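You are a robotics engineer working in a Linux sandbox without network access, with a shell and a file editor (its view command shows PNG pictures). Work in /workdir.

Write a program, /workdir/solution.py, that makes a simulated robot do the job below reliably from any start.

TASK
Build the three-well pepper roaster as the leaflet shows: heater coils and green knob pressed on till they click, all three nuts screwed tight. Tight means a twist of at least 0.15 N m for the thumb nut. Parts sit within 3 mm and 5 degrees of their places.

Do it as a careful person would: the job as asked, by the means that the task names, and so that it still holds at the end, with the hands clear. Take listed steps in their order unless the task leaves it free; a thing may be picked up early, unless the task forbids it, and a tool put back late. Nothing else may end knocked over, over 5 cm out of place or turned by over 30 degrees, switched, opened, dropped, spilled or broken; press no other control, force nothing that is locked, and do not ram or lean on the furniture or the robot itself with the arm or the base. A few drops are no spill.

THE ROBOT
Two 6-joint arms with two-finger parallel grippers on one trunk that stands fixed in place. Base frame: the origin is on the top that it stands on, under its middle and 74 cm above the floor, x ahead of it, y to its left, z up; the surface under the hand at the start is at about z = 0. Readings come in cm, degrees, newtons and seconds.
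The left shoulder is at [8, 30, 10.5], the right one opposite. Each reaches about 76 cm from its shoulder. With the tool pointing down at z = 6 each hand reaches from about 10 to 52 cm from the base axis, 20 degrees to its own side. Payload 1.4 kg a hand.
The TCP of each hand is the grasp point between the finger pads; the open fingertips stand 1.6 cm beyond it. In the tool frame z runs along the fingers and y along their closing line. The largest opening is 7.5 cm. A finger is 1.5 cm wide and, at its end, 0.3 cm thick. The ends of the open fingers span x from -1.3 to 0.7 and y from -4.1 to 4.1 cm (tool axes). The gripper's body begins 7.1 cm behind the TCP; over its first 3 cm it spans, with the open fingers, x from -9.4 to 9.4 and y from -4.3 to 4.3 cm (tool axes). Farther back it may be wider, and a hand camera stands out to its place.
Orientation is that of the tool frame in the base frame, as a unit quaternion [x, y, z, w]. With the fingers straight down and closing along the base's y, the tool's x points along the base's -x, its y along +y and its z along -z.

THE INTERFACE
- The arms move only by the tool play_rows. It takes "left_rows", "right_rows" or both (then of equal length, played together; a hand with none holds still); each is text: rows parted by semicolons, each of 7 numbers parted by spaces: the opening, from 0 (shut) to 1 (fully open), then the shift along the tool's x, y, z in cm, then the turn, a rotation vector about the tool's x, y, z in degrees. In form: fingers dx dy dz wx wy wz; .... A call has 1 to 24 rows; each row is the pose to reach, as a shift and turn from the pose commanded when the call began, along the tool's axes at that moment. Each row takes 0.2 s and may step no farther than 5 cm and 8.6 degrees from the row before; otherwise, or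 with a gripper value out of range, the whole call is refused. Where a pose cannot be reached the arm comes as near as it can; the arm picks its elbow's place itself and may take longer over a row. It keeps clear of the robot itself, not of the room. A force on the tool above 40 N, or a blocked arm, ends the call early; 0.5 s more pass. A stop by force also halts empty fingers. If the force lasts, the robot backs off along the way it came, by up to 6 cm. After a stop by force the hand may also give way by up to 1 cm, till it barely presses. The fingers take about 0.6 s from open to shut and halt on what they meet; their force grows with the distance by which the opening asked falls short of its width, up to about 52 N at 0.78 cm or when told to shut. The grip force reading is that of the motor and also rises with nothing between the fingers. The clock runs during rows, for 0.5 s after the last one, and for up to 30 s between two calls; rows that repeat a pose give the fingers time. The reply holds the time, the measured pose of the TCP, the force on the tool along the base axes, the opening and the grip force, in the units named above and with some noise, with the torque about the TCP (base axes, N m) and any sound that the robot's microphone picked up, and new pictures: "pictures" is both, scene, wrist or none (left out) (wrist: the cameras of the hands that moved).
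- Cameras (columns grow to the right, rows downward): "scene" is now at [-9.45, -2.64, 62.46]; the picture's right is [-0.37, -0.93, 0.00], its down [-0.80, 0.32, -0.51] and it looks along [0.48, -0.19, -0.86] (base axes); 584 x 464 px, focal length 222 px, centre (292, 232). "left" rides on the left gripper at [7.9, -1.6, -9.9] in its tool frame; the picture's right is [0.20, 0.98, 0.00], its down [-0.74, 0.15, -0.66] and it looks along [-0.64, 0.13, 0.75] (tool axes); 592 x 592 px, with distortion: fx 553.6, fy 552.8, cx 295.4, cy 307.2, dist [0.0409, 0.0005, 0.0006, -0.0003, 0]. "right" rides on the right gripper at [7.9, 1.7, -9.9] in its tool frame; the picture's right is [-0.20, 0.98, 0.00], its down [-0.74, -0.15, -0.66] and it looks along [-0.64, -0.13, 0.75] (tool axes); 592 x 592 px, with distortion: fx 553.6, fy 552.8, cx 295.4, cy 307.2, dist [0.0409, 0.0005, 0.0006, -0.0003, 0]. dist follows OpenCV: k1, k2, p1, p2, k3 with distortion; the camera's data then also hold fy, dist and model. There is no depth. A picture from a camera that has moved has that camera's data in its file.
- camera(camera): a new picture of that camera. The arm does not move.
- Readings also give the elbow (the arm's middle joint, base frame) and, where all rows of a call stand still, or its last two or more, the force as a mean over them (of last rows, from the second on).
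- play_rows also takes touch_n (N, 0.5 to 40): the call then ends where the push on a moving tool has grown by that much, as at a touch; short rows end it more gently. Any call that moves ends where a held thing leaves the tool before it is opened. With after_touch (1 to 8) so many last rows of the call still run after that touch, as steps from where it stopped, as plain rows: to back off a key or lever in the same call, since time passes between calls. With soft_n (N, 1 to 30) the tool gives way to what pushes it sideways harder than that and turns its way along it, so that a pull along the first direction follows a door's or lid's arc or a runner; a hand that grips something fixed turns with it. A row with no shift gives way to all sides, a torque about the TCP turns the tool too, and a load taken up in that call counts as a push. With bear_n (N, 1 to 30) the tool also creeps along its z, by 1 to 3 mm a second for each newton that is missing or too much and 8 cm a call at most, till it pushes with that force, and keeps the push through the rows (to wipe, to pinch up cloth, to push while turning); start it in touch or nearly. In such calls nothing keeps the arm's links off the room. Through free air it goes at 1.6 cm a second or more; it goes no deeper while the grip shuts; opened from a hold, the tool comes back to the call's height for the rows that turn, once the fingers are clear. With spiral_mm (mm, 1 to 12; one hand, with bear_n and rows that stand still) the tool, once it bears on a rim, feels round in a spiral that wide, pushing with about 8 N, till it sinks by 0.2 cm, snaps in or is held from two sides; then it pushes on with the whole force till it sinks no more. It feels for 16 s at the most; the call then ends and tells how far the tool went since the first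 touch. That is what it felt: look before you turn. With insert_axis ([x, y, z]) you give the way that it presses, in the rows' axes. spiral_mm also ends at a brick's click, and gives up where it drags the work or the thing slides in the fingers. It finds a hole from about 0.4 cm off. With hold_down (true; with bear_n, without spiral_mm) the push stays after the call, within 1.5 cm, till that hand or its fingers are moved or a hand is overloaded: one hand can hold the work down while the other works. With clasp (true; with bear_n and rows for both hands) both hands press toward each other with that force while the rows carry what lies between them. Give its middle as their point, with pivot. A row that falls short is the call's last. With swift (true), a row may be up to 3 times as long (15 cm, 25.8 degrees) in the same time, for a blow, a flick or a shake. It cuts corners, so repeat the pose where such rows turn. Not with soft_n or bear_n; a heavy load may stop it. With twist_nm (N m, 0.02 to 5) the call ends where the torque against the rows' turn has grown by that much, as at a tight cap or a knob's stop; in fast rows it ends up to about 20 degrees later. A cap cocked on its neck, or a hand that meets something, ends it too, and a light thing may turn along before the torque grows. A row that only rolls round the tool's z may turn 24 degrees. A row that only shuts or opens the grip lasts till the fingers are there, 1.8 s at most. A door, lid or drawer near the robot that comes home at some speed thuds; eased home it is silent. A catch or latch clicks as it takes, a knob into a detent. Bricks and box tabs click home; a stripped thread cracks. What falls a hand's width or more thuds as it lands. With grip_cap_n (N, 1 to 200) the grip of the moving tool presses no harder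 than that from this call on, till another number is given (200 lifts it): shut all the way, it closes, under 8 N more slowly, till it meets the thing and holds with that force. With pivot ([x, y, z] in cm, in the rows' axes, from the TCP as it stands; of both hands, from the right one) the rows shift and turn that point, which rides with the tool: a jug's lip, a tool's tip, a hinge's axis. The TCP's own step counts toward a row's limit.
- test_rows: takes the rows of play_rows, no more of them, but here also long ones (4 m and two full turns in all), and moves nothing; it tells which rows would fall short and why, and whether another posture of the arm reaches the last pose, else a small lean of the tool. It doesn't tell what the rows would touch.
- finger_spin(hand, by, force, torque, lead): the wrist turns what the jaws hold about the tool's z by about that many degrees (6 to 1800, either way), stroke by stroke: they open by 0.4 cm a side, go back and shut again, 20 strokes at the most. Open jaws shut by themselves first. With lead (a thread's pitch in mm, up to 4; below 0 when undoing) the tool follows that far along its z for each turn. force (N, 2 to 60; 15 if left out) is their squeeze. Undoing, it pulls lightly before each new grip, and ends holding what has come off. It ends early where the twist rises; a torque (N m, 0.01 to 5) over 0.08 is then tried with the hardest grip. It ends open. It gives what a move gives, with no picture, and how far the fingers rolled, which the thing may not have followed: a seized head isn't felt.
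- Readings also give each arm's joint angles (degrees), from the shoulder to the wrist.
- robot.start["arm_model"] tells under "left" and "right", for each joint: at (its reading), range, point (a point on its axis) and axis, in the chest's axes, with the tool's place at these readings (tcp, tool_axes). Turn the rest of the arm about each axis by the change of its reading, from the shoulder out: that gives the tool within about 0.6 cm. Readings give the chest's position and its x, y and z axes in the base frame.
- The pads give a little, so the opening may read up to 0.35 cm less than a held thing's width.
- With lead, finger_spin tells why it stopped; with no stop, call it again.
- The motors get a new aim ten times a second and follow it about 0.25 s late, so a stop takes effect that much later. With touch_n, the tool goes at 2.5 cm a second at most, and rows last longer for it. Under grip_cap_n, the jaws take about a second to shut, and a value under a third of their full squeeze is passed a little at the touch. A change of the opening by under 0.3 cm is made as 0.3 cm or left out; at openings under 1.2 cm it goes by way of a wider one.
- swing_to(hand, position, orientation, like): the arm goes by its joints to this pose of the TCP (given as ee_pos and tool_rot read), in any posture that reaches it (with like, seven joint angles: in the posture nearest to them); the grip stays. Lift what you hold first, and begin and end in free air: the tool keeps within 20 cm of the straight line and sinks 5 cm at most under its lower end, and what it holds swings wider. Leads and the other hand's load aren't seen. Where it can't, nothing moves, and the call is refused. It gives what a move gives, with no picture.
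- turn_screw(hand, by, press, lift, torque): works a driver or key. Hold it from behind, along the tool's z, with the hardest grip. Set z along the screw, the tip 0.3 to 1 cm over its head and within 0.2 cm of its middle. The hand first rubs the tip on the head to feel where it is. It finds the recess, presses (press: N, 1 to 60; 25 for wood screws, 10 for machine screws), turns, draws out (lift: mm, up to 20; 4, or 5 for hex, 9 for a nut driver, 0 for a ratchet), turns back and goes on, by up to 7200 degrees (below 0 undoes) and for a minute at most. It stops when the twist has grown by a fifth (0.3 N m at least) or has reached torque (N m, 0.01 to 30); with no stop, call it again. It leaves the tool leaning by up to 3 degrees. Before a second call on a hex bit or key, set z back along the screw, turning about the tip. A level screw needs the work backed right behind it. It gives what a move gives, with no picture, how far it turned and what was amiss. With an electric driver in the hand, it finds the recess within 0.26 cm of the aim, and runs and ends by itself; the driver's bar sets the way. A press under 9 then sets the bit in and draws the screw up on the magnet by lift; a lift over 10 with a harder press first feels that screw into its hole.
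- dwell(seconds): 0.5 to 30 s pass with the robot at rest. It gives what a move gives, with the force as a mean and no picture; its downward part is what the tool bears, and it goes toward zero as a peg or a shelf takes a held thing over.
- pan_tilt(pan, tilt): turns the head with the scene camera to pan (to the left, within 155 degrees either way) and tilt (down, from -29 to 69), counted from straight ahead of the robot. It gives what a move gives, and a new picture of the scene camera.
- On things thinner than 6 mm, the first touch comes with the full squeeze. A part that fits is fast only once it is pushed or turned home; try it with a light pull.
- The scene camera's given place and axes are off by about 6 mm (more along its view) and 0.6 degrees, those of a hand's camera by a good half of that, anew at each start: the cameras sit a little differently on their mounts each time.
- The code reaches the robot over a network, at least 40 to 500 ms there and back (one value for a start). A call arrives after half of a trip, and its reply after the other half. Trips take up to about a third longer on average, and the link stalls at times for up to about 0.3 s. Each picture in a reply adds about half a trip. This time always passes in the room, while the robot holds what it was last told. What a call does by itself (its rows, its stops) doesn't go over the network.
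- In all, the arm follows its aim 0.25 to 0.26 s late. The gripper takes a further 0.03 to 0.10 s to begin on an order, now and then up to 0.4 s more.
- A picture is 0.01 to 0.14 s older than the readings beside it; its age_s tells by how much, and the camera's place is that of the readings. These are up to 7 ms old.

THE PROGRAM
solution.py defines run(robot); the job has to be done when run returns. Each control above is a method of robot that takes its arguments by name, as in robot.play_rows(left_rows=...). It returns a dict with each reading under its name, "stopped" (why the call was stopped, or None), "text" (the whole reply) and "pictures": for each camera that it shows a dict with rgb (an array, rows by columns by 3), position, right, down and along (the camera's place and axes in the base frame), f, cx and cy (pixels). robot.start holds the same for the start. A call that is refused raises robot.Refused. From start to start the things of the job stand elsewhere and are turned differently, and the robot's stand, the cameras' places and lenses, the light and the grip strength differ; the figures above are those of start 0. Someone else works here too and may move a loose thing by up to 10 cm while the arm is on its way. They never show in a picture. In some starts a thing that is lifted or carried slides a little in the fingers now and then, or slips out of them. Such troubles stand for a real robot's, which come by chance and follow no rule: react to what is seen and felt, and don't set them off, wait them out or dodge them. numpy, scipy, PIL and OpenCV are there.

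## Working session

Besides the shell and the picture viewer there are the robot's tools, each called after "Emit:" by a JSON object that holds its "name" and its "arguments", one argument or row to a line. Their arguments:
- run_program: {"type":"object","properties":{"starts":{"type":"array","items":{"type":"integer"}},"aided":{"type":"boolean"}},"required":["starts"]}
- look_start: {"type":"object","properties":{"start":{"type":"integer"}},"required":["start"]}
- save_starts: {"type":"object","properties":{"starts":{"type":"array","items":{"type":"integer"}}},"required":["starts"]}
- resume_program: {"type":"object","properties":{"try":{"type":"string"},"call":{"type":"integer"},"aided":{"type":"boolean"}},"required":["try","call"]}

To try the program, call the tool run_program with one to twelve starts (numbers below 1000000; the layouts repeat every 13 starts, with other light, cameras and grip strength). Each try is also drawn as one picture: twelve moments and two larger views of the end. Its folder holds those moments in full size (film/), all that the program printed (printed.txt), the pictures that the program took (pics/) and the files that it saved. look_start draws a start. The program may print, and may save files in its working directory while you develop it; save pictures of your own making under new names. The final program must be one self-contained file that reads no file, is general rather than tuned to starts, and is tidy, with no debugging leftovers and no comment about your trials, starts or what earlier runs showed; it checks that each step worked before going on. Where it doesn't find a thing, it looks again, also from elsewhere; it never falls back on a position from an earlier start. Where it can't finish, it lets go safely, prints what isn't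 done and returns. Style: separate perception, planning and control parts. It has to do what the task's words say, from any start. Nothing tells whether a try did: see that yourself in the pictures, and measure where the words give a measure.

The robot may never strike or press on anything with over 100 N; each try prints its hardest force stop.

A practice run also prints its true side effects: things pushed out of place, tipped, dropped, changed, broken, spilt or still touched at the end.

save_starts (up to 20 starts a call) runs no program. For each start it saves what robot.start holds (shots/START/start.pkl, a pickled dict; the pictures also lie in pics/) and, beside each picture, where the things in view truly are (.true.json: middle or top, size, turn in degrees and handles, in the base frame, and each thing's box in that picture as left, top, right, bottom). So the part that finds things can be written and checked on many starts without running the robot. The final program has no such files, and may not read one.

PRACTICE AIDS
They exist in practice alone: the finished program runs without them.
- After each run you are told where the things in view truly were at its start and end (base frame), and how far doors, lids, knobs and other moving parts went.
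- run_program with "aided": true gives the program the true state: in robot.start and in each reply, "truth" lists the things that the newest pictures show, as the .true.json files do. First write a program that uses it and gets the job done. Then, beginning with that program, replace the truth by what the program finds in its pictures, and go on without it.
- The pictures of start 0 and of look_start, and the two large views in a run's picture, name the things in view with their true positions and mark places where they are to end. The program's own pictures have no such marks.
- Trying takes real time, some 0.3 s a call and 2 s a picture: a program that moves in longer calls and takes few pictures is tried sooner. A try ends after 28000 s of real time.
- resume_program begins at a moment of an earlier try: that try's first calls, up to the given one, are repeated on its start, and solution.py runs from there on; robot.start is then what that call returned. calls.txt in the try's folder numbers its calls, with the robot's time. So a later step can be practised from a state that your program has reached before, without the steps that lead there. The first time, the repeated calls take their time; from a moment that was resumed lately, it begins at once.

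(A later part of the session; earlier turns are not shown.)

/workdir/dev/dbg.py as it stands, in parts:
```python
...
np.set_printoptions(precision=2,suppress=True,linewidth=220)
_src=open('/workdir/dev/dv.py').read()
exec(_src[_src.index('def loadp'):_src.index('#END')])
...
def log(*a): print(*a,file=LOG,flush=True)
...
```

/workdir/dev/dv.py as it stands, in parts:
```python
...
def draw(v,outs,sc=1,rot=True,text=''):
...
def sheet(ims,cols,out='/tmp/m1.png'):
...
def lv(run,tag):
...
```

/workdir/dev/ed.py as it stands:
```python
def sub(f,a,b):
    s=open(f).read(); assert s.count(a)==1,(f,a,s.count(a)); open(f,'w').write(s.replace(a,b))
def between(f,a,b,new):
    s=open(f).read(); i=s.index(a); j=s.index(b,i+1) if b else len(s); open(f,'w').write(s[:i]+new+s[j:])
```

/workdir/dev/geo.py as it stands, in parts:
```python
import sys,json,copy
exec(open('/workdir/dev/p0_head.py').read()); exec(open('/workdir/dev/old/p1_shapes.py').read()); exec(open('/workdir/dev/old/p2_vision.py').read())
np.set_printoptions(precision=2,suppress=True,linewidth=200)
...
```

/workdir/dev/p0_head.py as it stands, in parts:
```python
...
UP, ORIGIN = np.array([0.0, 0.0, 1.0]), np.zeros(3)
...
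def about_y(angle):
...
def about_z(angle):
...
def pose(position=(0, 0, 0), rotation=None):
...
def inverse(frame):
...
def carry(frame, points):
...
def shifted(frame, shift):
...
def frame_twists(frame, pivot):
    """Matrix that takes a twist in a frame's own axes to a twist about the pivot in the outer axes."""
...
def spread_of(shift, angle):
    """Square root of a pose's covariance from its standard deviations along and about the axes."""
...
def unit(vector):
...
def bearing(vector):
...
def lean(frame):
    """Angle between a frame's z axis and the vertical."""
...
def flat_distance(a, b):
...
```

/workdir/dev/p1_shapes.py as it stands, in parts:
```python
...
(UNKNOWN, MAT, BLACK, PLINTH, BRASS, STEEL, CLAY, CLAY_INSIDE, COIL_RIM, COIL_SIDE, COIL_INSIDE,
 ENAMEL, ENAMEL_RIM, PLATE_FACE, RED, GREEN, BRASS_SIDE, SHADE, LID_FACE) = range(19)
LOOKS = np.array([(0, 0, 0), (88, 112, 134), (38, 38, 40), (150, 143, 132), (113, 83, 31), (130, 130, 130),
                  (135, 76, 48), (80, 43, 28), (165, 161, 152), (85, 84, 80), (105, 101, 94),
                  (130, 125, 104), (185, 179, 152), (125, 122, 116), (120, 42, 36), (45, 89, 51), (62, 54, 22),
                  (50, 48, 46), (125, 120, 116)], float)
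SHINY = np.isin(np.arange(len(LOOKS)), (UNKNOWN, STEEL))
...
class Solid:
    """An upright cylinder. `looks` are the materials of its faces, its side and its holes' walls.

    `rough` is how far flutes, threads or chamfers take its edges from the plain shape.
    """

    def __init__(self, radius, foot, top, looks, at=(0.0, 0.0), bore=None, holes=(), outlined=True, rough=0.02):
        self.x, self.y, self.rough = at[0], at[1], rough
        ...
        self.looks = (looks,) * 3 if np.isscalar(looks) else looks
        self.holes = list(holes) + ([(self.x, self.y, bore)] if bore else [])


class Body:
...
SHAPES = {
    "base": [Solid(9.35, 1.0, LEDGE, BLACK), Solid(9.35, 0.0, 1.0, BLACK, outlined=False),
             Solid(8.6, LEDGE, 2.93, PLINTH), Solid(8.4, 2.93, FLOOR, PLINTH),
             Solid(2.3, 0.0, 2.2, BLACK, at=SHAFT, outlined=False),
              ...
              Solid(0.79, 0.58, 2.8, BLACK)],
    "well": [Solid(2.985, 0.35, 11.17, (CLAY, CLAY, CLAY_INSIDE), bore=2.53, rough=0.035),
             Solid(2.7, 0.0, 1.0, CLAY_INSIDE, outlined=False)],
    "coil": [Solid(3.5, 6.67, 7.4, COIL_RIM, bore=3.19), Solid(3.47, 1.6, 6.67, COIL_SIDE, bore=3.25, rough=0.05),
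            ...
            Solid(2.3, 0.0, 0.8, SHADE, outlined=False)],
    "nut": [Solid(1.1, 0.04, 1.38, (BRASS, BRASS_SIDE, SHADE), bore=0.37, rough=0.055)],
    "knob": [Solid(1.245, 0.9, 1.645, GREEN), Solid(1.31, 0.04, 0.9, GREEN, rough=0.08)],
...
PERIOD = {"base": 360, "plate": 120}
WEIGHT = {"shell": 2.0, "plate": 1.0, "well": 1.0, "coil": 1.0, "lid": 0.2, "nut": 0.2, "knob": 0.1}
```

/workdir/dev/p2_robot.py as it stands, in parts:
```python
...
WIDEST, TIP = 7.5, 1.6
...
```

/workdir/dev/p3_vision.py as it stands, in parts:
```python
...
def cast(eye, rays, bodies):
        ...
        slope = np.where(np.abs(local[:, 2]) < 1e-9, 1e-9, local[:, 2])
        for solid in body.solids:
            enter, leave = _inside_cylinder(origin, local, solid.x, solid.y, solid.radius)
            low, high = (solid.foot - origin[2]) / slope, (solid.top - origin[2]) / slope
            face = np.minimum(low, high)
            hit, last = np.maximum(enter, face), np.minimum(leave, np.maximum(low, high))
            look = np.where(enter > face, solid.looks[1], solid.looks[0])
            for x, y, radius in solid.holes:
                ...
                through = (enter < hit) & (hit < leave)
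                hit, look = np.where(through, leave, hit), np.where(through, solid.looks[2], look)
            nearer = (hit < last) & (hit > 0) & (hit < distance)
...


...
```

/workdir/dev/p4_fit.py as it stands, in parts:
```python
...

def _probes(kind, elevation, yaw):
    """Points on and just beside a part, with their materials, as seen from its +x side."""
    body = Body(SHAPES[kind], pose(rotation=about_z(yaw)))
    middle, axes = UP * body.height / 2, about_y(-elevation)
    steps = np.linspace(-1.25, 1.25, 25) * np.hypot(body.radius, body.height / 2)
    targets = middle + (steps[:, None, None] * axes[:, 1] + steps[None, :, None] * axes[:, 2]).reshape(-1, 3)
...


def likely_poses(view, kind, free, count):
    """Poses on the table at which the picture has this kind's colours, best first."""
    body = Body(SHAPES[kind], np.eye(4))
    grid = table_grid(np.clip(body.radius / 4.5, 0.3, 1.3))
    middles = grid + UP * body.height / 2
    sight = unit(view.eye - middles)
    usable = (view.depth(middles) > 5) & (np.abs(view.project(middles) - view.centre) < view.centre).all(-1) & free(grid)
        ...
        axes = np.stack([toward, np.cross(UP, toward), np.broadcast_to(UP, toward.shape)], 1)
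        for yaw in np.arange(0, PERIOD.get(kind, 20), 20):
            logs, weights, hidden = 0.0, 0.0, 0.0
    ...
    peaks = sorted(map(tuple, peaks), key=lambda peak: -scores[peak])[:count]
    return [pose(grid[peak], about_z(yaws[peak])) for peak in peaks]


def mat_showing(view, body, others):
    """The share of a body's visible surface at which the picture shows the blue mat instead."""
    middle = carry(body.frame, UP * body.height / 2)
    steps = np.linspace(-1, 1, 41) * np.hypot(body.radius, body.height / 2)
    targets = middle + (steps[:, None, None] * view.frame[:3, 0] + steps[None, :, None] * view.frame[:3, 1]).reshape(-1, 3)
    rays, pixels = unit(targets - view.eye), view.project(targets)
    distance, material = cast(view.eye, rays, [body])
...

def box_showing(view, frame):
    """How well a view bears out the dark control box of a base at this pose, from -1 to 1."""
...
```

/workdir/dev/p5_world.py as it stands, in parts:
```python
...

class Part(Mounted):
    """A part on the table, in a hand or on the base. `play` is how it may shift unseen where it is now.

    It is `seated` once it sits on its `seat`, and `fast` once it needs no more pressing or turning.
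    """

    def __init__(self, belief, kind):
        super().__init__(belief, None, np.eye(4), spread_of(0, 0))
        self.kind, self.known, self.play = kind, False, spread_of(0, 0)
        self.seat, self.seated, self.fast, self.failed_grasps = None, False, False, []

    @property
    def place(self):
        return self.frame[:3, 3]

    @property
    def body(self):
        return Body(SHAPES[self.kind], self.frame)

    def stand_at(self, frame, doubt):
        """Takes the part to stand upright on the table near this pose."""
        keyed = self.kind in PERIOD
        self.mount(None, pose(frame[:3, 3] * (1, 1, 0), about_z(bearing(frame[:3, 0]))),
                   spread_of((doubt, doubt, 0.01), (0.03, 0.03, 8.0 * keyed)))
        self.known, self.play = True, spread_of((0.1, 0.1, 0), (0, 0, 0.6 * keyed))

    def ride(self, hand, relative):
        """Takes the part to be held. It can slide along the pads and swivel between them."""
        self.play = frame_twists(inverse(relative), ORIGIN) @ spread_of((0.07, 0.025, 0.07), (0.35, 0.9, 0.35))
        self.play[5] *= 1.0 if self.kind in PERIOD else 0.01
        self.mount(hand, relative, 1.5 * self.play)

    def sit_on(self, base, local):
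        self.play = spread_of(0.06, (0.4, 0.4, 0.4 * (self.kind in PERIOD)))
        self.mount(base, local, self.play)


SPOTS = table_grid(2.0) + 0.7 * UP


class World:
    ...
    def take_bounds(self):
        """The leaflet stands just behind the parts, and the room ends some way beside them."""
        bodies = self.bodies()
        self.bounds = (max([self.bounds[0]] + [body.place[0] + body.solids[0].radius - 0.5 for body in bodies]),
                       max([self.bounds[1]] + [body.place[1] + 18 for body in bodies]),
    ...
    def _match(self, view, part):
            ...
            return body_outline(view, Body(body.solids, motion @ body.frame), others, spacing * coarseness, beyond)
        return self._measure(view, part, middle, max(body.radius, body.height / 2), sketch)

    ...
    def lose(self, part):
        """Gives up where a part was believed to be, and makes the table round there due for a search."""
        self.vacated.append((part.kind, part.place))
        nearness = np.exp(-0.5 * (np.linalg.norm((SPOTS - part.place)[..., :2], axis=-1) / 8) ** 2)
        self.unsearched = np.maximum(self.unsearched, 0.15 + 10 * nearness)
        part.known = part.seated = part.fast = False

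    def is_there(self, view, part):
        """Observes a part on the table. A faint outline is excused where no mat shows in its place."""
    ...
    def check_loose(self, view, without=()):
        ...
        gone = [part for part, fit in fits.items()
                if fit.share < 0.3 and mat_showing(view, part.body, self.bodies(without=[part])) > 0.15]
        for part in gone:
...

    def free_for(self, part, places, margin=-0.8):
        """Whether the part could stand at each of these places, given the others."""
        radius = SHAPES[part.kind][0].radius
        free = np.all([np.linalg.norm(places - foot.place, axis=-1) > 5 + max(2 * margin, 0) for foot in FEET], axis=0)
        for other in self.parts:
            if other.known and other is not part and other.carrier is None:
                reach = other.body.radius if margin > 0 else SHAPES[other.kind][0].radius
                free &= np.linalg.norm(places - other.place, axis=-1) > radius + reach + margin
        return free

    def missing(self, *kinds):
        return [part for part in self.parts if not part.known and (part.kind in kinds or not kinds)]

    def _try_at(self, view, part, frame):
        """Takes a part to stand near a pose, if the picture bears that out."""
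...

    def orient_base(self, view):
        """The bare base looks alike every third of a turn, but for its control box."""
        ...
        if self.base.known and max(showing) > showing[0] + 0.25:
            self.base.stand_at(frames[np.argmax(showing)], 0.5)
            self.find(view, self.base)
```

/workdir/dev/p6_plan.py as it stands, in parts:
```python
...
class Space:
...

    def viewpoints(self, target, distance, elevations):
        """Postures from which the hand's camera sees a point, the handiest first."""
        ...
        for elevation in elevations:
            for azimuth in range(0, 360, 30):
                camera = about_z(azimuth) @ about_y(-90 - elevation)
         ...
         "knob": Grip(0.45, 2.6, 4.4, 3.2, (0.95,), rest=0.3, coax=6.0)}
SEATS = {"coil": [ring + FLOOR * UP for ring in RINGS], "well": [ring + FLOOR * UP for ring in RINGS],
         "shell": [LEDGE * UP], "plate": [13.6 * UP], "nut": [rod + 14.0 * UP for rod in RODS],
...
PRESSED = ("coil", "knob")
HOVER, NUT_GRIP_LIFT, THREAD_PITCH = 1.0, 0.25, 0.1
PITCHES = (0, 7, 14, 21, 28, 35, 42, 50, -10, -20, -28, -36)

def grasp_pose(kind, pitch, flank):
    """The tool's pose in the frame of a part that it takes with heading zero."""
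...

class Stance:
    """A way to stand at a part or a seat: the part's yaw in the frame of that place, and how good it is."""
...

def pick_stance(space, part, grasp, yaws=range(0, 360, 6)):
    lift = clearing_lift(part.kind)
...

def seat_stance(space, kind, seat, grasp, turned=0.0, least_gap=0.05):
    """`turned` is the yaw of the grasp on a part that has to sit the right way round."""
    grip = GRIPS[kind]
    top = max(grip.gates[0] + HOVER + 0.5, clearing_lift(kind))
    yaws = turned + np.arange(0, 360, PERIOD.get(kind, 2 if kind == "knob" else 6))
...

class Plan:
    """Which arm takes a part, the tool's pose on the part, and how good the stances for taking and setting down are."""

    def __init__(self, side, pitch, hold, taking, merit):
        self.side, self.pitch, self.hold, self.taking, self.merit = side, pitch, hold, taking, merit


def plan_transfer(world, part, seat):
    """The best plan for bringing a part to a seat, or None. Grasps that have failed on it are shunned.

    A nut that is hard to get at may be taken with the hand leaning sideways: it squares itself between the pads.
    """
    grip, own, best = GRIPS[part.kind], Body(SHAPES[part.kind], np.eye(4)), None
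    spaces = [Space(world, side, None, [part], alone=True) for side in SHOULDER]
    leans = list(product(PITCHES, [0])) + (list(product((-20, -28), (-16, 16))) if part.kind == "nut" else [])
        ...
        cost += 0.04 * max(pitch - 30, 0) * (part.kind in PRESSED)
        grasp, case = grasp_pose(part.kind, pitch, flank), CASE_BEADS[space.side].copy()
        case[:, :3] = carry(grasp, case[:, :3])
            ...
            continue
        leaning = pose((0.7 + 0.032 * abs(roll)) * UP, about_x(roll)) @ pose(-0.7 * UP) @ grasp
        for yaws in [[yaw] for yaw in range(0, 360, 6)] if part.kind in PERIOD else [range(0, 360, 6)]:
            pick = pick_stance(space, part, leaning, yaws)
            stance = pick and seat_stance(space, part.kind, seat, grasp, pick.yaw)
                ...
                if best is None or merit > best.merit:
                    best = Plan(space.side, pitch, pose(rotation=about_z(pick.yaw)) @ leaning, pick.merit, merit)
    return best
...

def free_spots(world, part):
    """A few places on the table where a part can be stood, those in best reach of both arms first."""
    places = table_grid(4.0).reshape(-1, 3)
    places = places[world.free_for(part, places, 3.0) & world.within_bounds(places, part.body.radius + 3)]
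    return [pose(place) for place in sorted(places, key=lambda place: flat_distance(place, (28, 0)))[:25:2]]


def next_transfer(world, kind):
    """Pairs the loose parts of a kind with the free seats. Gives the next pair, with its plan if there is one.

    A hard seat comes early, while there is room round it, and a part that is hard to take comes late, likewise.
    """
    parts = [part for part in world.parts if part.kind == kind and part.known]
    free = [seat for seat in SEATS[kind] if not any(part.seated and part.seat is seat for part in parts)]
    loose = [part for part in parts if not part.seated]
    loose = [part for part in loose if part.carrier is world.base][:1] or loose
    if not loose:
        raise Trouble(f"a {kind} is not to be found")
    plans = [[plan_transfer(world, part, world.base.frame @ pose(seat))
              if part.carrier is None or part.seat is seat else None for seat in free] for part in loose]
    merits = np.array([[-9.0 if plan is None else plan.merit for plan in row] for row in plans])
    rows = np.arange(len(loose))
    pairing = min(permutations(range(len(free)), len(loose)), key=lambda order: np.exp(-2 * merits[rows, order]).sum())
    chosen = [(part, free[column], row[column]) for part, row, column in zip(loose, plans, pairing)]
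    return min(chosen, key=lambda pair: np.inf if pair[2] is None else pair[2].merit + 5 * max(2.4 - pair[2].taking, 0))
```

View /tmp/m1.png

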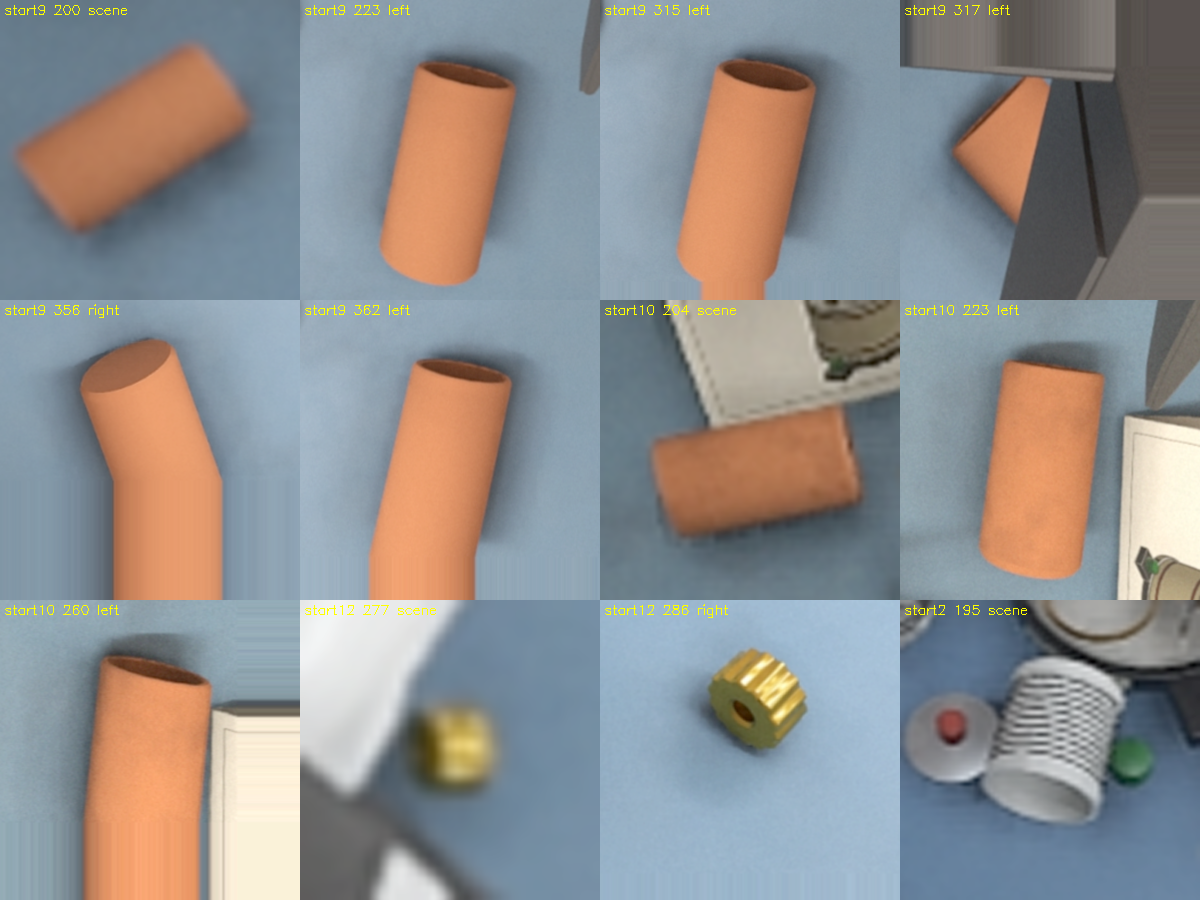

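```bash
cd /workdir/dev; mkdir -p bak; cp p[0-9]_*.py dbg.py bak/; cat > /tmp/e1.py <<'E'
import sys; sys.path.insert(0,'/workdir/dev')
from ed import *
f='p1_shapes.py'
sub(f,'''        return self.frame[:3, 3]

''','''        return self.frame[:3, 3]

    @property
    def middle(self):
        return carry(self.frame, UP * self.height / 2)

    @property
    def levels(self):
        """The heights of its lowest and its highest point."""
        upright, aslant = self.frame[2, 2], np.hypot(*self.frame[:2, 2])
        levels = [self.place[2] + upright * height + sign * aslant * solid.radius
                  for solid in self.solids for height in (solid.foot, solid.top) for sign in (-1, 1)]
        return min(levels), max(levels)

''')
sub(f,'''"lid": 0.2, "nut": 0.2, "knob": 0.1}
''','''"lid": 0.2, "nut": 0.2, "knob": 0.1}
# The tilts at which a part can come to rest after a fall. A nut is the same either way up.
FALLEN = {"coil": (90, 180), "well": (90, 180), "nut": (90,), "lid": (138, 180), "knob": (90, 180)}


def resting(kind, tilt):
    """The pose of a part that touches the table, tilted toward +x, with its middle over the origin."""
    body = Body(SHAPES[kind], pose(rotation=about_y(tilt)))
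    return shifted(body.frame, (-body.middle[0], 0.0, -body.levels[0]))
''')
sub(f,'''    `rough` is how far flutes, threads or chamfers take its edges from the plain shape.
''','''    `lying` are its looks with the light from above on its side, and
    `rough` is how far flutes, threads or chamfers take its edges from the plain shape.
''')
sub(f,'''holes=(), outlined=True, rough=0.02):''','''holes=(), outlined=True, rough=0.02, lying=None):''')
sub(f,'''        self.holes = list''','''        self.lying = lying or self.looks
        self.holes = list''')
sub(f,'''bore=0.37, rough=0.055)]''','''bore=0.37, rough=0.055, lying=(BRASS_SIDE, BRASS, SHADE))]''')
sub(f,'''             Solid(2.7, 0.0, 1.0, CLAY_INSIDE, outlined=False)],''','''             Solid(2.7, 0.1, 1.0, CLAY_INSIDE, outlined=False), Solid(2.55, 0.0, 0.4, CLAY, outlined=False)],''')
f='p3_vision.py'
sub(f,'''        middle = carry(body.frame, UP * body.height / 2)
        margin''','''        middle = body.middle
        margin''')
sub(f,'''        for solid in body.solids:
            enter, leave = _inside_cylinder(origin, local, solid.x''','''        for solid in body.solids:
            looks = solid.looks if abs(body.frame[2, 2]) > 0.5 else solid.lying
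            enter, leave = _inside_cylinder(origin, local, solid.x''')
sub(f,'solid.looks[1], solid.looks[0])','looks[1], looks[0])')
sub(f,'solid.looks[2], look)','looks[2], look)')
f='p4_fit.py'
sub(f,'''def _probes(kind, elevation, yaw):
    """Points on and just beside a part, with their materials, as seen from its +x side."""
    body = Body(SHAPES[kind], pose(rotation=about_z(yaw)))
    middle, axes = UP * body.height / 2, about_y(-elevation)
''','''def _probes(body, elevation):
    """Points on and just beside a body over the origin, with their materials, as seen from the +x side."""
    middle, axes = body.middle, about_y(-elevation)
''')
sub(f,'''def likely_poses(view, kind, free, count):
    """Poses on the table at which the picture has this kind's colours, best first."""
    body = Body(SHAPES[kind], np.eye(4))
    grid = table_grid(np.clip(body.radius / 4.5, 0.3, 1.3))
    middles = grid + UP * body.height / 2
''','''def yaws_of(kind, tilt):
    """Enough yaws to try a part at, as far as they make a difference."""
    return range(0, 360, 30) if tilt % 180 else range(0, PERIOD.get(kind, 20), 20)


def likely_poses(view, kind, tilt, free, count):
    """Poses on the table at which the picture has this kind's colours, each after its score, best first."""
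    body = Body(SHAPES[kind], resting(kind, tilt))
    grid = table_grid(np.clip(body.radius / 4.5, 0.3, 1.3))
    middles = grid + body.middle
''')
sub(f,'''        for yaw in np.arange(0, PERIOD.get(kind, 20), 20):''','''        for yaw in yaws_of(kind, tilt):''')
sub(f,'''_probes(kind, elevation, yaw):
                if''','''_probes(Body(body.solids, pose(rotation=about_z(yaw)) @ body.frame), elevation):
                if''')
sub(f,'''    return [pose(grid[peak], about_z(yaws[peak])) for peak in peaks]''','''    return [(scores[peak], pose(grid[peak], about_z(yaws[peak])) @ body.frame) for peak in peaks]''')
sub(f,'''    middle = carry(body.frame, UP * body.height / 2)
    steps = np.linspace(-1, 1, 41) * np.hypot(body.radius, body.height / 2)
    targets = middle + (steps[:, None, None] * view.frame[:3, 0] + steps[None, :, None] * view.frame[:3, 1]).reshape(-1, 3)
''','''    steps = np.linspace(-1, 1, 41) * np.hypot(body.radius, body.height / 2)
    targets = (body.middle + steps[:, None, None] * view.frame[:3, 0] + steps[:, None] * view.frame[:3, 1]).reshape(-1, 3)
''')
f='p5_world.py'
between(f,'class Part(Mounted):','    def ride(','''class Part(Mounted):
    """A part on the table, in a hand or on the base. `play` is how it may shift unseen where it is now.

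    It is `seated` once it sits on its `seat`, and `fast` once it needs no more pressing or turning.
    It is `suspect` as long as it may have fallen over unseen.
    """

    def __init__(self, belief, kind):
        super().__init__(belief, None, np.eye(4), spread_of(0, 0))
        self.kind, self.known, self.suspect, self.play = kind, False, False, spread_of(0, 0)
        self.seat, self.seated, self.fast, self.failed_grasps = None, False, False, []

    @property
    def place(self):
        return self.frame[:3, 3]

    @property
    def body(self):
        return Body(SHAPES[self.kind], self.frame)

    @property
    def fallen(self):
        return lean(self.frame) > 60

    @property
    def tilts(self):
        """The tilts at which it may rest on the table."""
        return (0, *FALLEN.get(self.kind, ())) if self.suspect else (0,)

    def rest_at(self, frame, doubt):
        """Takes the part to rest on the table near this pose."""
        tilt = min(self.tilts, key=lambda tilt: abs(tilt - lean(frame)))
        rest, turning = resting(self.kind, tilt), 1.5 if tilt % 180 else float(self.kind in PERIOD)
        spot = pose(Body(SHAPES[self.kind], frame).middle * (1, 1, 0), about_z(bearing(frame[:3, 2 if tilt % 180 else 0])))
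        to_own = frame_twists(inverse(rest), ORIGIN)
        self.mount(None, spot @ rest, to_own @ spread_of((doubt, doubt, 0.01), (0.03, 0.03, 8.0 * turning)))
        self.known, self.play = True, to_own @ spread_of((0.1, 0.1, 0), (0, 0, 0.6 * turning))

''')
sub(f,'''        bodies = self.bodies()
        self.bounds''','''        bodies = self.bodies(without=[part for part in self.parts if part.suspect or part.fallen])
        self.bounds''')
sub(f,'''        middle = carry(body.frame, UP * body.height / 2)
        spacing = np.clip(0.2 * body.radius * view.focal[0] / np.linalg.norm(middle - view.eye), 1.5, 5.0)
''','''        spacing = np.clip(0.2 * body.radius * view.focal[0] / np.linalg.norm(body.middle - view.eye), 1.5, 5.0)
''')
sub(f,'self._measure(view, part, middle, max','self._measure(view, part, body.middle, max')
sub(f,'''        self.vacated.append((part.kind, part.place))''','''        self.vacated.append((part.kind, part.body.middle))''')
sub(f,'''        part.known = part.seated = part.fast = False
''','''        part.known = part.seated = part.fast = False
        part.suspect = True
''')
sub(f,'mat_showing(view, part.body, self.bodies(without=[part])) > 0.15]','mat_showing(view, part.body, self.bodies(without=[part])) > 0.22]')
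between(f,'    def free_for(','    def missing(','''    def free_for(self, part, places, margin=-0.8):
        """Whether the part's middle could be over each of these places. With a margin, the others count in full."""
        radius = SHAPES[part.kind][0].radius
        free = np.all([np.linalg.norm(places - foot.place, axis=-1) > 5 + max(2 * margin, 0) for foot in FEET], axis=0)
        for other in self.parts:
            if other.known and other is not part and other.carrier is None:
                body = other.body
                reach = np.hypot(body.radius, other.fallen * body.height / 2) if margin > 0 else body.solids[0].radius
                free &= np.linalg.norm((places - body.middle)[..., :2], axis=-1) > radius + reach + margin
        return free

''')
between(f,'    def _try_at(','    def orient_base(','''    def _try_at(self, view, part, frames):
        """Takes a part to rest near that one of these poses which the picture bears out best, if any."""
        def merit(frame):
            part.rest_at(frame, 1.0)
            return self._match(view, part).merit
        part.rest_at(max(frames, key=merit) if len(frames) > 1 else frames[0], 1.0)
        part.known = self.find(view, part, (0,), 0.5 if part.suspect else 0.55).good

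    def search(self, view, kind):
        """Looks anywhere in the picture for the parts of this kind that are not known.

        A place from which such a part was lost is believed again only from a hand's camera.
        """
        missing = self.missing(kind)
        if not missing:
            return
        barred = [place for lost, place in self.vacated if lost == kind and view.camera.carrier is None]
        likely = [found for tilt in missing[0].tilts for found in
                  likely_poses(view, kind, tilt, lambda places: self.free_for(missing[0], places), len(missing) + 3)]
        for _, frame in sorted(likely, key=lambda found: -found[0]):
            place = Body(SHAPES[kind], frame).middle * (1, 1, 0)
            if missing and self.free_for(missing[0], place) and all(flat_distance(place, old) > 1.5 for old in barred):
                yaws = range(0, 120, 20) if kind in PERIOD else [0]
                self._try_at(view, missing[0], [frame @ pose(rotation=about_z(yaw)) for yaw in yaws])
                missing = self.missing(kind)

    def identify(self, view, part):
        """Tells from a close view how a suspect part rests, about where it is believed to be. Else it is lost."""
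        place, believed = part.body.middle * (1, 1, 0), part.frame
        heading = bearing(believed[:3, 2 if part.fallen else 0])
        self._try_at(view, part, [pose(place, about_z(heading + yaw)) @ resting(part.kind, tilt)
                                  for tilt in part.tilts for yaw in yaws_of(part.kind, tilt)])
        if not part.known:
            part.rest_at(believed, 1.0)
            self.lose(part)

''')
sub(f,'self.base.stand_at(','self.base.rest_at(')
for g in ('dbg.py','t4.py'):
    s=open(g).read().replace('stand_at','rest_at'); open(g,'w').write(s)
E
python /tmp/e1.py; cat > t9.py <<'E'
from dv import *
def fresh_part(W,k):
    for p in W.parts: p.__dict__.setdefault('suspect',False)
    c=[p for p in W.parts if p.kind==k and not p.known] or [min((p for p in W.parts if p.kind==k),key=lambda p:flat_distance(p.place,P))]
    p=c[0]; p.known=False; p.suspect=True; W.vacated=[]; return p
ims=[]
for run,tags,k,P in (('028_start9',(200,223,315,356,362),'well',(35.3,11,3)),('028_start10',(204,223,260),'well',(48.8,-0.9,3)),('028_start12',(277,286),'nut',(11.6,-43.8,1.1)),('028_start2',(195,938),'coil',(17.3,-13.9,3.5))):
    for t in tags:
        d=lv(run,'%03d'%t); W=d['world']; p=fresh_part(W,k); v=W.view(d['name'],d['picture']); W.mask_robot(v); t0=time.time()
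        W.search(v,k); o='%s %d %s search %s'%(run[4:],t,d['name'],p.known and (p.body.middle[:2],round(lean(p.frame)),round(bearing(p.frame[:3,2]))))+' %.0fs'%(time.time()-t0)
        if not p.known: p.rest_at(pose(P),1)
        place=p.body.middle*(1,1,0); ms=[]
        for tilt in p.tilts:
            for yaw in yaws_of(k,tilt):
                p.rest_at(pose(place,about_z(yaw))@resting(k,tilt),1.0); f=W._match(v,p); ms.append((round(f.merit),tilt,round(yaw+f.twist[5]),round(f.share,2)))
        p.rest_at(pose(place),1); W.identify(v,p)
        print(o,'|',sorted(ms)[::-1][:5],'|',p.known,round(lean(p.frame)),round(bearing(p.frame[:3,2])))
        im=draw(v,[body_outline(v,p.body,W.bodies([p]),3)],2,rot=False); c=2*v.project(P); R=int(4.6*max(p.body.radius,p.body.height/2)*v.focal[0]/v.depth(P)*1.3)
        ims.append(cv2.resize(cv2.getRectSubPix(im,(R,R),tuple(map(float,c))),(300,300),interpolation=cv2.INTER_AREA))
sheet(ims,4)
E
python t9.py 2>&1 | sed 's/np.float64//g; s/array//g'
```

```text
start9 200 scene search (([35.96, 10.94]), 90, 109) 2s | [(47, 90, 109, (0.94)), (46, 90, 108, (0.95)), (42, 90, 288, (0.95)), (41, 90, 290, (0.96)), (1, 90, 244, (0.26))] | True 90 110
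start9 223 left search (([35.54, 11.45]), 90, -71) 1s | [(83, 90, 109, (0.76)), (81, 90, 109, (0.75)), (77, 90, 109, (0.76)), (64, 90, 289, (0.85)), (63, 90, 289, (0.85))] | True 90 109
start9 315 left search (([35.43, 11.46]), 90, -71) 1s | [(82, 90, 109, (0.79)), (81, 90, 109, (0.79)), (77, 90, 109, (0.79)), (61, 90, 289, (0.96)), (60, 90, 289, (0.97))] | True 90 109
start9 356 right search (([35.4 , 11.37]), 90, -71) 1s | [(50, 90, 289, (0.71)), (49, 90, 289, (0.71)), (35, 90, 109, (0.97)), (35, 90, 109, (0.97)), (-4, 0, 0, (0.17))] | True 90 -71
start9 362 left search (([35.34, 11.57]), 90, -71) 1s | [(74, 90, 109, (0.78)), (73, 90, 109, (0.78)), (68, 90, 109, (0.78)), (54, 90, 289, (0.89)), (53, 90, 289, (0.89))] | True 90 109
start10 204 scene search (([48.09, -1.24]), 90, 79) 2s | [(68, 90, 264, (0.91)), (64, 90, 262, (0.89)), (36, 90, 82, (0.95)), (34, 90, 80, (0.92)), (6, 90, 124, (0.31))] | True 90 -96
start10 223 left search (([48.07, -0.9 ]), 90, 82) 1s | [(109, 90, 82, (0.85)), (107, 90, 82, (0.85)), (104, 90, 82, (0.85)), (66, 90, 262, (0.8)), (65, 90, 262, (0.81))] | True 90 82
start10 260 left search (([48.46,  0.88]), 90, -98) 1s | [(49, 90, 82, (0.73)), (48, 90, 82, (0.74)), (36, 90, 262, (0.9)), (30, 90, 262, (0.7)), (-3, 180, 0, (0.22))] | True 90 82
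start12 277 scene search (([ 11.06, -43.8 ]), 90, 178) 7s | [(12, 90, 182, (0.85)), (12, 90, 2, (0.85)), (8, 90, 149, (0.76)), (7, 90, 119, (0.92)), (6, 90, 329, (0.67))] | True 90 -179
start12 286 right search (([ 11.57, -43.98]), 90, -101) 2s | [(29, 90, 256, (0.68)), (29, 90, 250, (0.67)), (29, 90, 76, (0.68)), (29, 90, 70, (0.67)), (13, 90, 309, (0.43))] | True 90 70
start2 195 scene search (([ 17.36, -14.05]), 90, 144) 2s | [(82, 90, 145, (0.78)), (81, 90, 144, (0.78)), (75, 90, 147, (0.76)), (58, 90, 324, (0.75)), (57, 90, 322, (0.75))] | True 90 145
start2 938 scene search (([ 17.4, -14.1]), 90, 144) 2s | [(74, 90, 145, (0.73)), (72, 90, 144, (0.72)), (68, 90, 147, (0.71)), (52, 90, 324, (0.7)), (49, 90, 321, (0.69))] | True 90 145
```

View /tmp/m1.png

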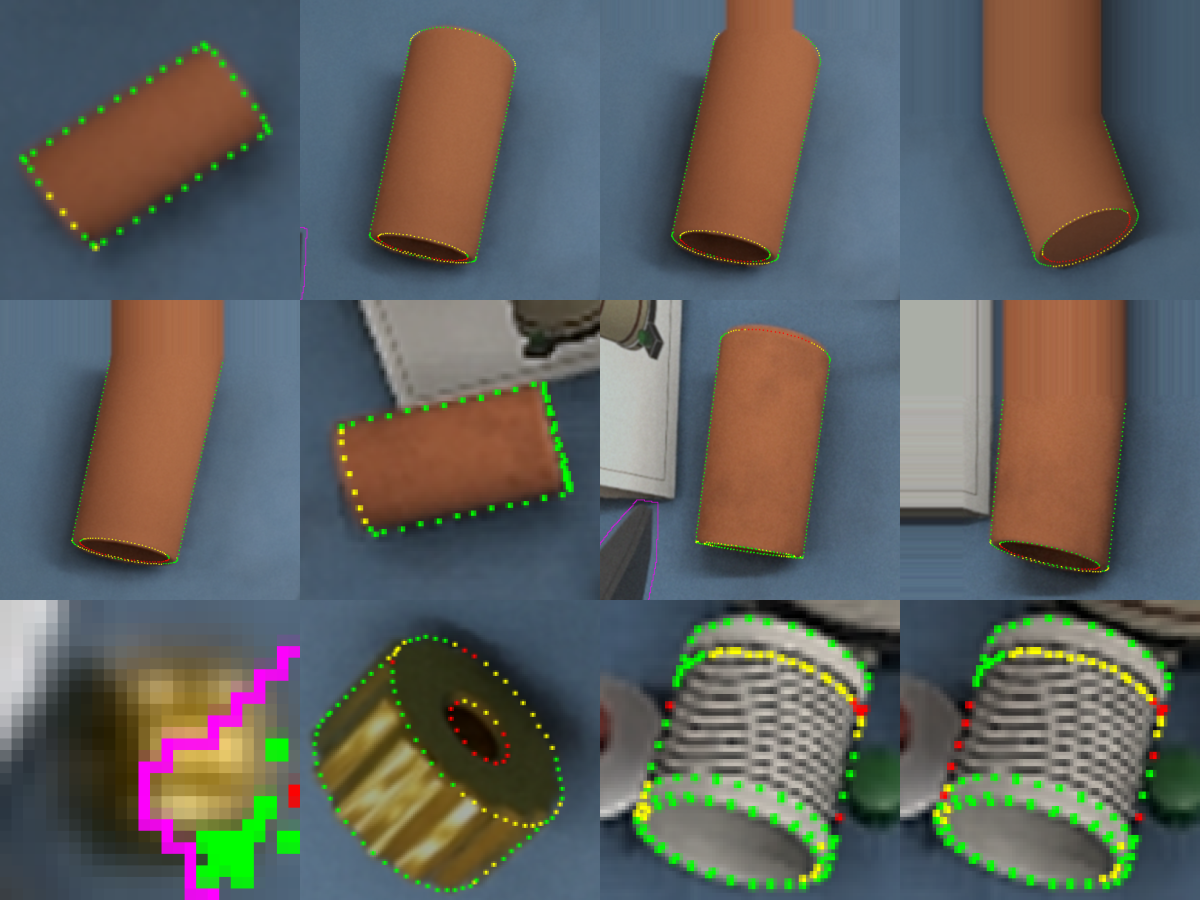

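```bash
cd /workdir/dev; cat > /tmp/e2.py <<'E'
import sys; sys.path.insert(0,'/workdir/dev')
from ed import *
f='p1_shapes.py'
sub(f,'BRASS_SIDE, SHADE, LID_FACE) = range(19)','BRASS_SIDE, SHADE, LID_FACE, CLAY_END) = range(20)')
sub(f,'(125, 120, 116)], float)','(125, 120, 116), (104, 59, 40)], float)')
between(f,'    "well": [Solid(2.985','    "coil": [','''    "well": [Solid(2.985, 0.35, 11.17, (CLAY, CLAY, CLAY_INSIDE), bore=2.53, rough=0.035, lying=(CLAY_END, CLAY, CLAY_INSIDE)),
             Solid(2.7, 0.1, 1.0, CLAY_INSIDE, outlined=False, lying=(CLAY_END,) * 3),
             Solid(2.55, 0.0, 0.4, CLAY, outlined=False, lying=(CLAY_END,) * 3)],
''')
f='p4_fit.py'
between(f,'def mat_showing(','def box_showing(','''def _surface(view, body, others):
    """The materials of a body's visible surface, and the colours that the picture has there."""
    steps = np.linspace(-1, 1, 61) * np.hypot(body.radius, body.height / 2)
    targets = (body.middle + steps[:, None, None] * view.frame[:3, 0] + steps[:, None] * view.frame[:3, 1]).reshape(-1, 3)
    rays, pixels = unit(targets - view.eye), view.project(targets)
    distance, material = cast(view.eye, rays, [body])
    shown = (~np.isin(material, (MAT, UNKNOWN, STEEL)) & (distance < cast(view.eye, rays, others)[0])
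             & (view.sight(pixels) > distance))
    soft = cv2.GaussianBlur(view.rgb, (0, 0), 0.025 * body.radius * view.focal[0] / max(view.depth(body.middle), 5))
    return material[shown], view.sample(soft, pixels[None])[0, shown]


def mat_showing(view, body, others):
    """The share of a body's visible surface at which the picture shows the blue mat instead."""
    material, colours = _surface(view, body, others)
    red, green, blue = colours[material != SHADE].T
    return ((blue > 1.25 * red) & (blue > 1.05 * green)).mean() if len(red) else 0.0


def shading_error(view, body, others):
    """How badly the light and dark patches in the picture agree with those that a body should show."""
    material, colours = _surface(view, body, others)
    errors = np.log((colours.sum(1) + 30) / (LOOKS[material].sum(1) + 30))
    return np.abs(errors - np.median(errors)).mean() if len(errors) else 1.0


''')
f='p5_world.py'
between(f,'    def identify(','    def orient_base(','''    def identify(self, view, part):
        """Tells from a close view how a suspect part rests, about where it is believed to be. Else it is lost.

        The outline gives the way of its axis, and the shading tells which end is its top.
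        """
        place, believed = part.body.middle * (1, 1, 0), part.frame
        heading = bearing(believed[:3, 2 if part.fallen else 0])
        self._try_at(view, part, [pose(place, about_z(heading + yaw)) @ resting(part.kind, tilt)
                                  for tilt in part.tilts for yaw in yaws_of(part.kind, tilt)])
        if not part.known:
            part.rest_at(believed, 1.0)
            return self.lose(part)
        body, others = part.body, self.bodies(without=[part])
        flipped = Body(body.solids, body.frame @ pose(body.height * UP, about_y(180)))
        if part.kind in EITHER_END and shading_error(view, flipped, others) < shading_error(view, body, others):
            self._try_at(view, part, [flipped.frame])

''')
sub('p1_shapes.py','''"knob": (90, 180)}
''','''"knob": (90, 180)}
EITHER_END = ("coil", "well", "knob")
''')

f='p6_plan.py'
sub(f,'def viewpoints(self, target, distance, elevations):','def viewpoints(self, target, distance, elevations, azimuths):')
sub(f,'for azimuth in range(0, 360, 30):','for azimuth in azimuths:')
between(f,'def grasp_pose(','class Stance:','''def lowest_fingertip(tool):
    return carry(tool, corners(FINGER[:2]))[..., 2].min()


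def grasp_pose(kind, pitch, flank):
    """The tool's pose in the frame of a part that it takes with heading zero."""
    grip, rotation = GRIPS[kind], hand_rotation(0.0, pitch)
    depth = Body(SHAPES[kind], np.eye(4)).height - grip.tip
    pad = rotation @ (-0.15, 0.0, TIP - 0.45 * depth)
    return pose((-pad[0], flank * grip.aside, grip.tip - lowest_fingertip(pose(rotation=rotation))), rotation)


def clearing_lift(body, tool):
    """How far the open hand rises from a pose to be clear of a body."""
    return body.levels[1] - lowest_fingertip(tool) + HOVER


def hand_clears(side, kind, hold):
    """Whether the gripper's body and the camera stay off a part that is held this way."""
    case = CASE_BEADS[side]
    return body_gap(_as_beads(carry(hold, case[:, :3]), case[:, 3]), Body(SHAPES[kind], np.eye(4))) >= 0.5


''')
between(f,'def pick_stance(','def seat_stance(','''def pick_stance(space, part, grasp, opening, yaws):
    lift = clearing_lift(part.body, part.frame @ grasp)
    return best_stance(space, part.frame, grasp, (lift, 0.0, lift / 2), opening, yaws, 0.1)


''')
sub(f,'HOVER + 0.5, clearing_lift(kind))','HOVER + 0.5, clearing_lift(Body(SHAPES[kind], seat), seat @ grasp))')
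between(f,'class Plan:','def plan_transfer(','''class Plan:
    """Which arm takes a part, the tool's pose on the part, and how good the stances for taking and setting down are.

    `width` is what will lie between the fingers, and `opening` their gap before that.
    """

    def __init__(self, side, pitch, hold, width, opening, taking, merit):
        self.side, self.pitch, self.hold, self.width, self.opening = side, pitch, hold, width, opening
        self.taking, self.merit = taking, merit


''')
sub(f,'''    grip, own, best = GRIPS[part.kind], Body(SHAPES[part.kind], np.eye(4)), None
''','''    grip, best = GRIPS[part.kind], None
''')
between(f,'        grasp, case = grasp_pose','        leaning =','''        grasp = grasp_pose(part.kind, pitch, flank)
        outdone = best is not None and (BEST_MERIT - cost < best.merit or (roll and best.taking > 2))
        if outdone or not hand_clears(space.side, part.kind, grasp):
            continue
''')
sub(f,'pick = pick_stance(space, part, leaning, yaws)','pick = pick_stance(space, part, leaning, grip.opening, yaws)')
sub(f,'''                    best = Plan(space.side, pitch, pose(rotation=about_z(pick.yaw)) @ leaning, pick.merit, merit)''',
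'''                    hold = pose(rotation=about_z(pick.yaw)) @ leaning
                    best = Plan(space.side, pitch, hold, grip.width, grip.opening, pick.merit, merit)''')
sub(f,'HOVER, NUT_GRIP_LIFT, THREAD_PITCH = 1.0, 0.25, 0.1','HOVER, NUT_GRIP_LIFT, THREAD_PITCH, BEST_MERIT = 1.0, 0.25, 0.1, 2.8')
between(f,'def free_spots(','def next_transfer(','''def free_spots(world, part):
    """A few places on the table where a part can be stood, spread over the best reach of the arms."""
    places, body, spots = table_grid(2.0).reshape(-1, 3), part.body, []
    places = places[world.free_for(part, places, 3.5) & world.within_bounds(places, body.radius + 3)]
    for place in sorted(places, key=lambda place: abs(flat_distance(np.abs(place), SHOULDER["left"]) - 30) + 0.15 * abs(place[1])):
        if len(spots) < 12 and all(flat_distance(place, spot) > 7 for spot in spots):
            spots.append(place)
    return [pose(spot) for spot in spots]


# A fallen part is held at one of these heights on its axis, and falls upright when it is let go within this tilt.
WAISTS = {"coil": (5.8, 3.7, 1.6), "well": (9.2, 7.4, 5.0, 2.0), "nut": (0.7,), "lid": (0.95,), "knob": (0.7,)}
STEADY = {"coil": 15, "well": 12, "nut": 35, "lid": 50, "knob": 35}
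ON_ITS_SIDE = 2.0


def off_table(tool):
    return shifted(tool, max(0.3 - lowest_fingertip(tool), 0.0) * UP)


def plan_setting_down(space, kind, hold, opening, spots, to_beat=-9.0):
    """The merit and the tool's pose for putting a part down: upright if the hold allows it, else on its side. Or None."""
    steady, best = STEADY.get(kind, 0), None
    tilts = [(0, 0.0)] + [(sign * share * steady, 0.5 * share) for share in (0.5, 1) for sign in (-1, 1) if steady]
    tilts += [(sign * tilt, ON_ITS_SIDE + tilt / 500) for tilt in (90, 115) for sign in (-1, 1) if 90 in FALLEN.get(kind, ())]
    square = pose(rotation=about_z(90 - bearing(hold[:3, 1]))) @ hold
    for (tilt, cost), spot in product(tilts, spots):
        if BEST_MERIT - cost < to_beat + 0.2:
            break
        grasp = off_table(resting(kind, tilt) @ square)
        lift = clearing_lift(Body(SHAPES[kind], resting(kind, tilt)), grasp) + 1.0
        stance = best_stance(space, spot, grasp, (0.0, lift, lift / 2), opening, range(0, 360, 12), 0.3)
        if stance and stance.merit - cost > to_beat:
            to_beat = stance.merit - cost
            best = to_beat, spot @ pose(rotation=about_z(stance.yaw)) @ grasp
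    return best


def holds_across(part):
    """The pitches and the tool's poses on a fallen part at which the fingers close on the level, across its axis."""
    pad = np.array([-0.2, 0.0, TIP - min(0.6 * part.body.radius, 1.2)])
    headings = bearing(part.frame[:3, 2]) + np.arange(0, 360, 180 if lean(part.frame) < 160 else 20)
    for waist, heading, pitch in product(WAISTS[part.kind], headings, range(-42, 57, 7)):
        rotation = hand_rotation(heading, pitch)
        yield pitch, inverse(part.frame) @ off_table(pose(carry(part.frame, waist * UP) - rotation @ pad, rotation))


def plan_righting(world, part):
    """The best plan for standing a fallen part up. Failing that, for laying it on its side with more room. Or None."""
    width, spots, choices, best = 2 * part.body.radius, free_spots(world, part), [], None
    opening = min(width + 1.8, WIDEST)
    for space in (Space(world, side, None, [part], alone=True) for side in SHOULDER):
        for pitch, hold in holds_across(part):
            pick = hand_clears(space.side, part.kind, hold) and pick_stance(space, part, hold, opening, [0])
            if pick:
                cost = 0.006 * abs(pitch) + 0.25 * part.failed_grasps.count((space.side, pitch))
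                choices.append((0.5 * pick.merit - cost, space, pitch, hold))
    for taking, space, pitch, hold in sorted(choices, key=lambda choice: -choice[0]):
        found = plan_setting_down(space, part.kind, hold, opening, spots, -9.0 if best is None else best.merit - taking)
        if found:
            best = Plan(space.side, pitch, hold, width, opening, taking, taking + found[0])
    return best


def plan_shifting(world, part):
    """A plan for taking a part only to put it down elsewhere, or None."""
    if part.fallen:
        return plan_righting(world, part)
    return next(filter(None, (plan_transfer(world, part, spot) for spot in free_spots(world, part)[:6])), None)


''')
sub(f,'''    loose = [part for part in parts if not part.seated]
    loose = [part for part in loose if part.carrier is world.base][:1] or loose
    if not loose:
        raise Trouble(f"a {kind} is not to be found")
''','''    loose = [part for part in parts if not part.seated and not part.fallen]
    loose = [part for part in loose if part.carrier is world.base][:1] or loose
''')
E
python /tmp/e2.py; cat > t10.py <<'E'
from t4 import *
st=int(sys.argv[1]); rng=np.random.default_rng(st)
order=['coil','well','shell','plate','nut','lid','knob']
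for kind,tilt,n in (('well',90,7),('coil',90,7),('nut',90,7),('knob',90,2),('lid',138,4),('well',180,1),('coil',180,1),('knob',180,1),('lid',180,1)):
    W=truthworld(st)
    for k in order[:order.index(kind)]:
        for p,s in zip([p for p in W.parts if p.kind==k],SEATS[k]): p.mount(W.base,pose(s),spread_of(0,0)); p.known=True
    p=[p for p in W.parts if p.kind==kind][0]; p.suspect=True; p.known=False; o='%s %d:'%(kind,tilt); t0=time.time()
    for _ in range(n):
        while True:
            xy=np.r_[rng.uniform(12,45),rng.uniform(-50,35),0]; p.rest_at(pose(xy,about_z(rng.uniform(0,360)))@resting(kind,tilt),.1)
            if min(body_gap(body_beads(p.body),b) for b in W.bodies([p])+FEET)>0.1: break
        pl=plan_righting(W,p)
        if pl is None: o+=' | NONE %s %.0f'%(xy[:2].round(),bearing(p.frame[:3,2])); continue
        m,tool=plan_setting_down(Space(W,pl.side,None,[p],alone=True),kind,pl.hold,pl.opening,free_spots(W,p))
        o+=' | %s p%d z%.0f t%.1f ->%.0f m%.1f'%(pl.side[0],pl.pitch,pl.hold[2,3],2*pl.taking,lean(tool@inverse(pl.hold)),m)
    print(o,'%.0fs'%((time.time()-t0)/n),flush=True)
E
(timeout 560 python t10.py 9 > /tmp/a.txt 2>&1 &); timeout 560 python t10.py 4 > /tmp/b.txt 2>&1; sleep 15; cat /tmp/a.txt /tmp/b.txt
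```

```text
well 90: | l p0 z2 t2.8 ->90 m0.6 | r p0 z5 t2.8 ->90 m0.6 | l p0 z7 t2.8 ->90 m0.5 | l p0 z2 t2.6 ->90 m0.6 | l p-14 z9 t2.3 ->6 m2.2 | l p0 z2 t1.2 ->90 m0.5 | NONE [ 36. -49.] 136 8s
coil 90: | r p-21 z6 t1.4 ->15 m2.2 | NONE [34. -9.] -91 | NONE [ 35. -47.] -78 | l p-35 z6 t2.0 ->0 m2.7 | l p7 z1 t2.6 ->90 m0.5 | l p35 z6 t2.0 ->0 m2.3 | l p28 z4 t1.7 ->15 m1.9 4s
nut 90: | r p-28 z1 t2.1 ->35 m2.3 | NONE [ 31. -39.] 152 | l p-35 z1 t1.8 ->18 m2.5 | r p42 z1 t1.3 ->17 m2.3 | l p-21 z1 t2.3 ->35 m2.3 | NONE [23.  5.] -75 | NONE [16. 27.] 128 3s
knob 90: | r p28 z1 t2.1 ->35 m2.1 | NONE [ 42. -23.] -176 1s
lid 138: | l p-42 z1 t0.7 ->50 m1.3 | NONE [28. 33.] 80 | NONE [26. -2.] -83 | NONE [44. 22.] 164 3s
well 180: | l p14 z2 t2.6 ->115 m0.2 47s
coil 180: | r p-28 z1 t0.9 ->115 m0.5 4s
knob 180: | l p35 z-0 t2.4 ->115 m0.4 37s
lid 180: | NONE [ 39. -43.] 89 11s
well 90: | NONE [43. -7.] -9 | l p42 z5 t2.1 ->0 m2.4 | l p-28 z9 t2.1 ->0 m2.8 | r p-28 z7 t2.0 ->0 m2.5 | r p-28 z5 t1.9 ->12 m2.3 | NONE [ 39. -20.] -132 | NONE [15. 30.] 87 6s
coil 90: | l p0 z1 t2.3 ->90 m0.6 | r p7 z3 t2.7 ->90 m0.4 | r p35 z3 t2.2 ->90 m0.5 | NONE [42. -7.] -30 | r p35 z1 t2.2 ->90 m0.5 | NONE [41. -7.] -20 | r p-14 z6 t1.8 ->15 m1.4 4s
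nut 90: | r p-21 z1 t2.3 ->35 m2.3 | r p-21 z1 t2.4 ->35 m2.3 | NONE [20. 29.] 119 | NONE [ 13. -36.] -66 | r p-28 z1 t2.4 ->35 m2.3 | l p-21 z1 t2.5 ->35 m2.2 | r p28 z1 t2.4 ->35 m2.1 3s
knob 90: | r p-21 z1 t2.0 ->35 m2.3 | r p-21 z1 t2.3 ->35 m2.3 7s
lid 138: | NONE [36. 29.] 145 | NONE [ 26. -38.] -38 | l p-42 z1 t1.2 ->50 m1.3 | NONE [23. 14.] -87 3s
well 180: | l p-7 z2 t2.5 ->115 m0.3 37s
coil 180: | r p-14 z3 t2.4 ->115 m0.5 36s
knob 180: | l p35 z-0 t2.4 ->115 m0.3 57s
lid 180: | NONE [23. 17.] 0 3s
```

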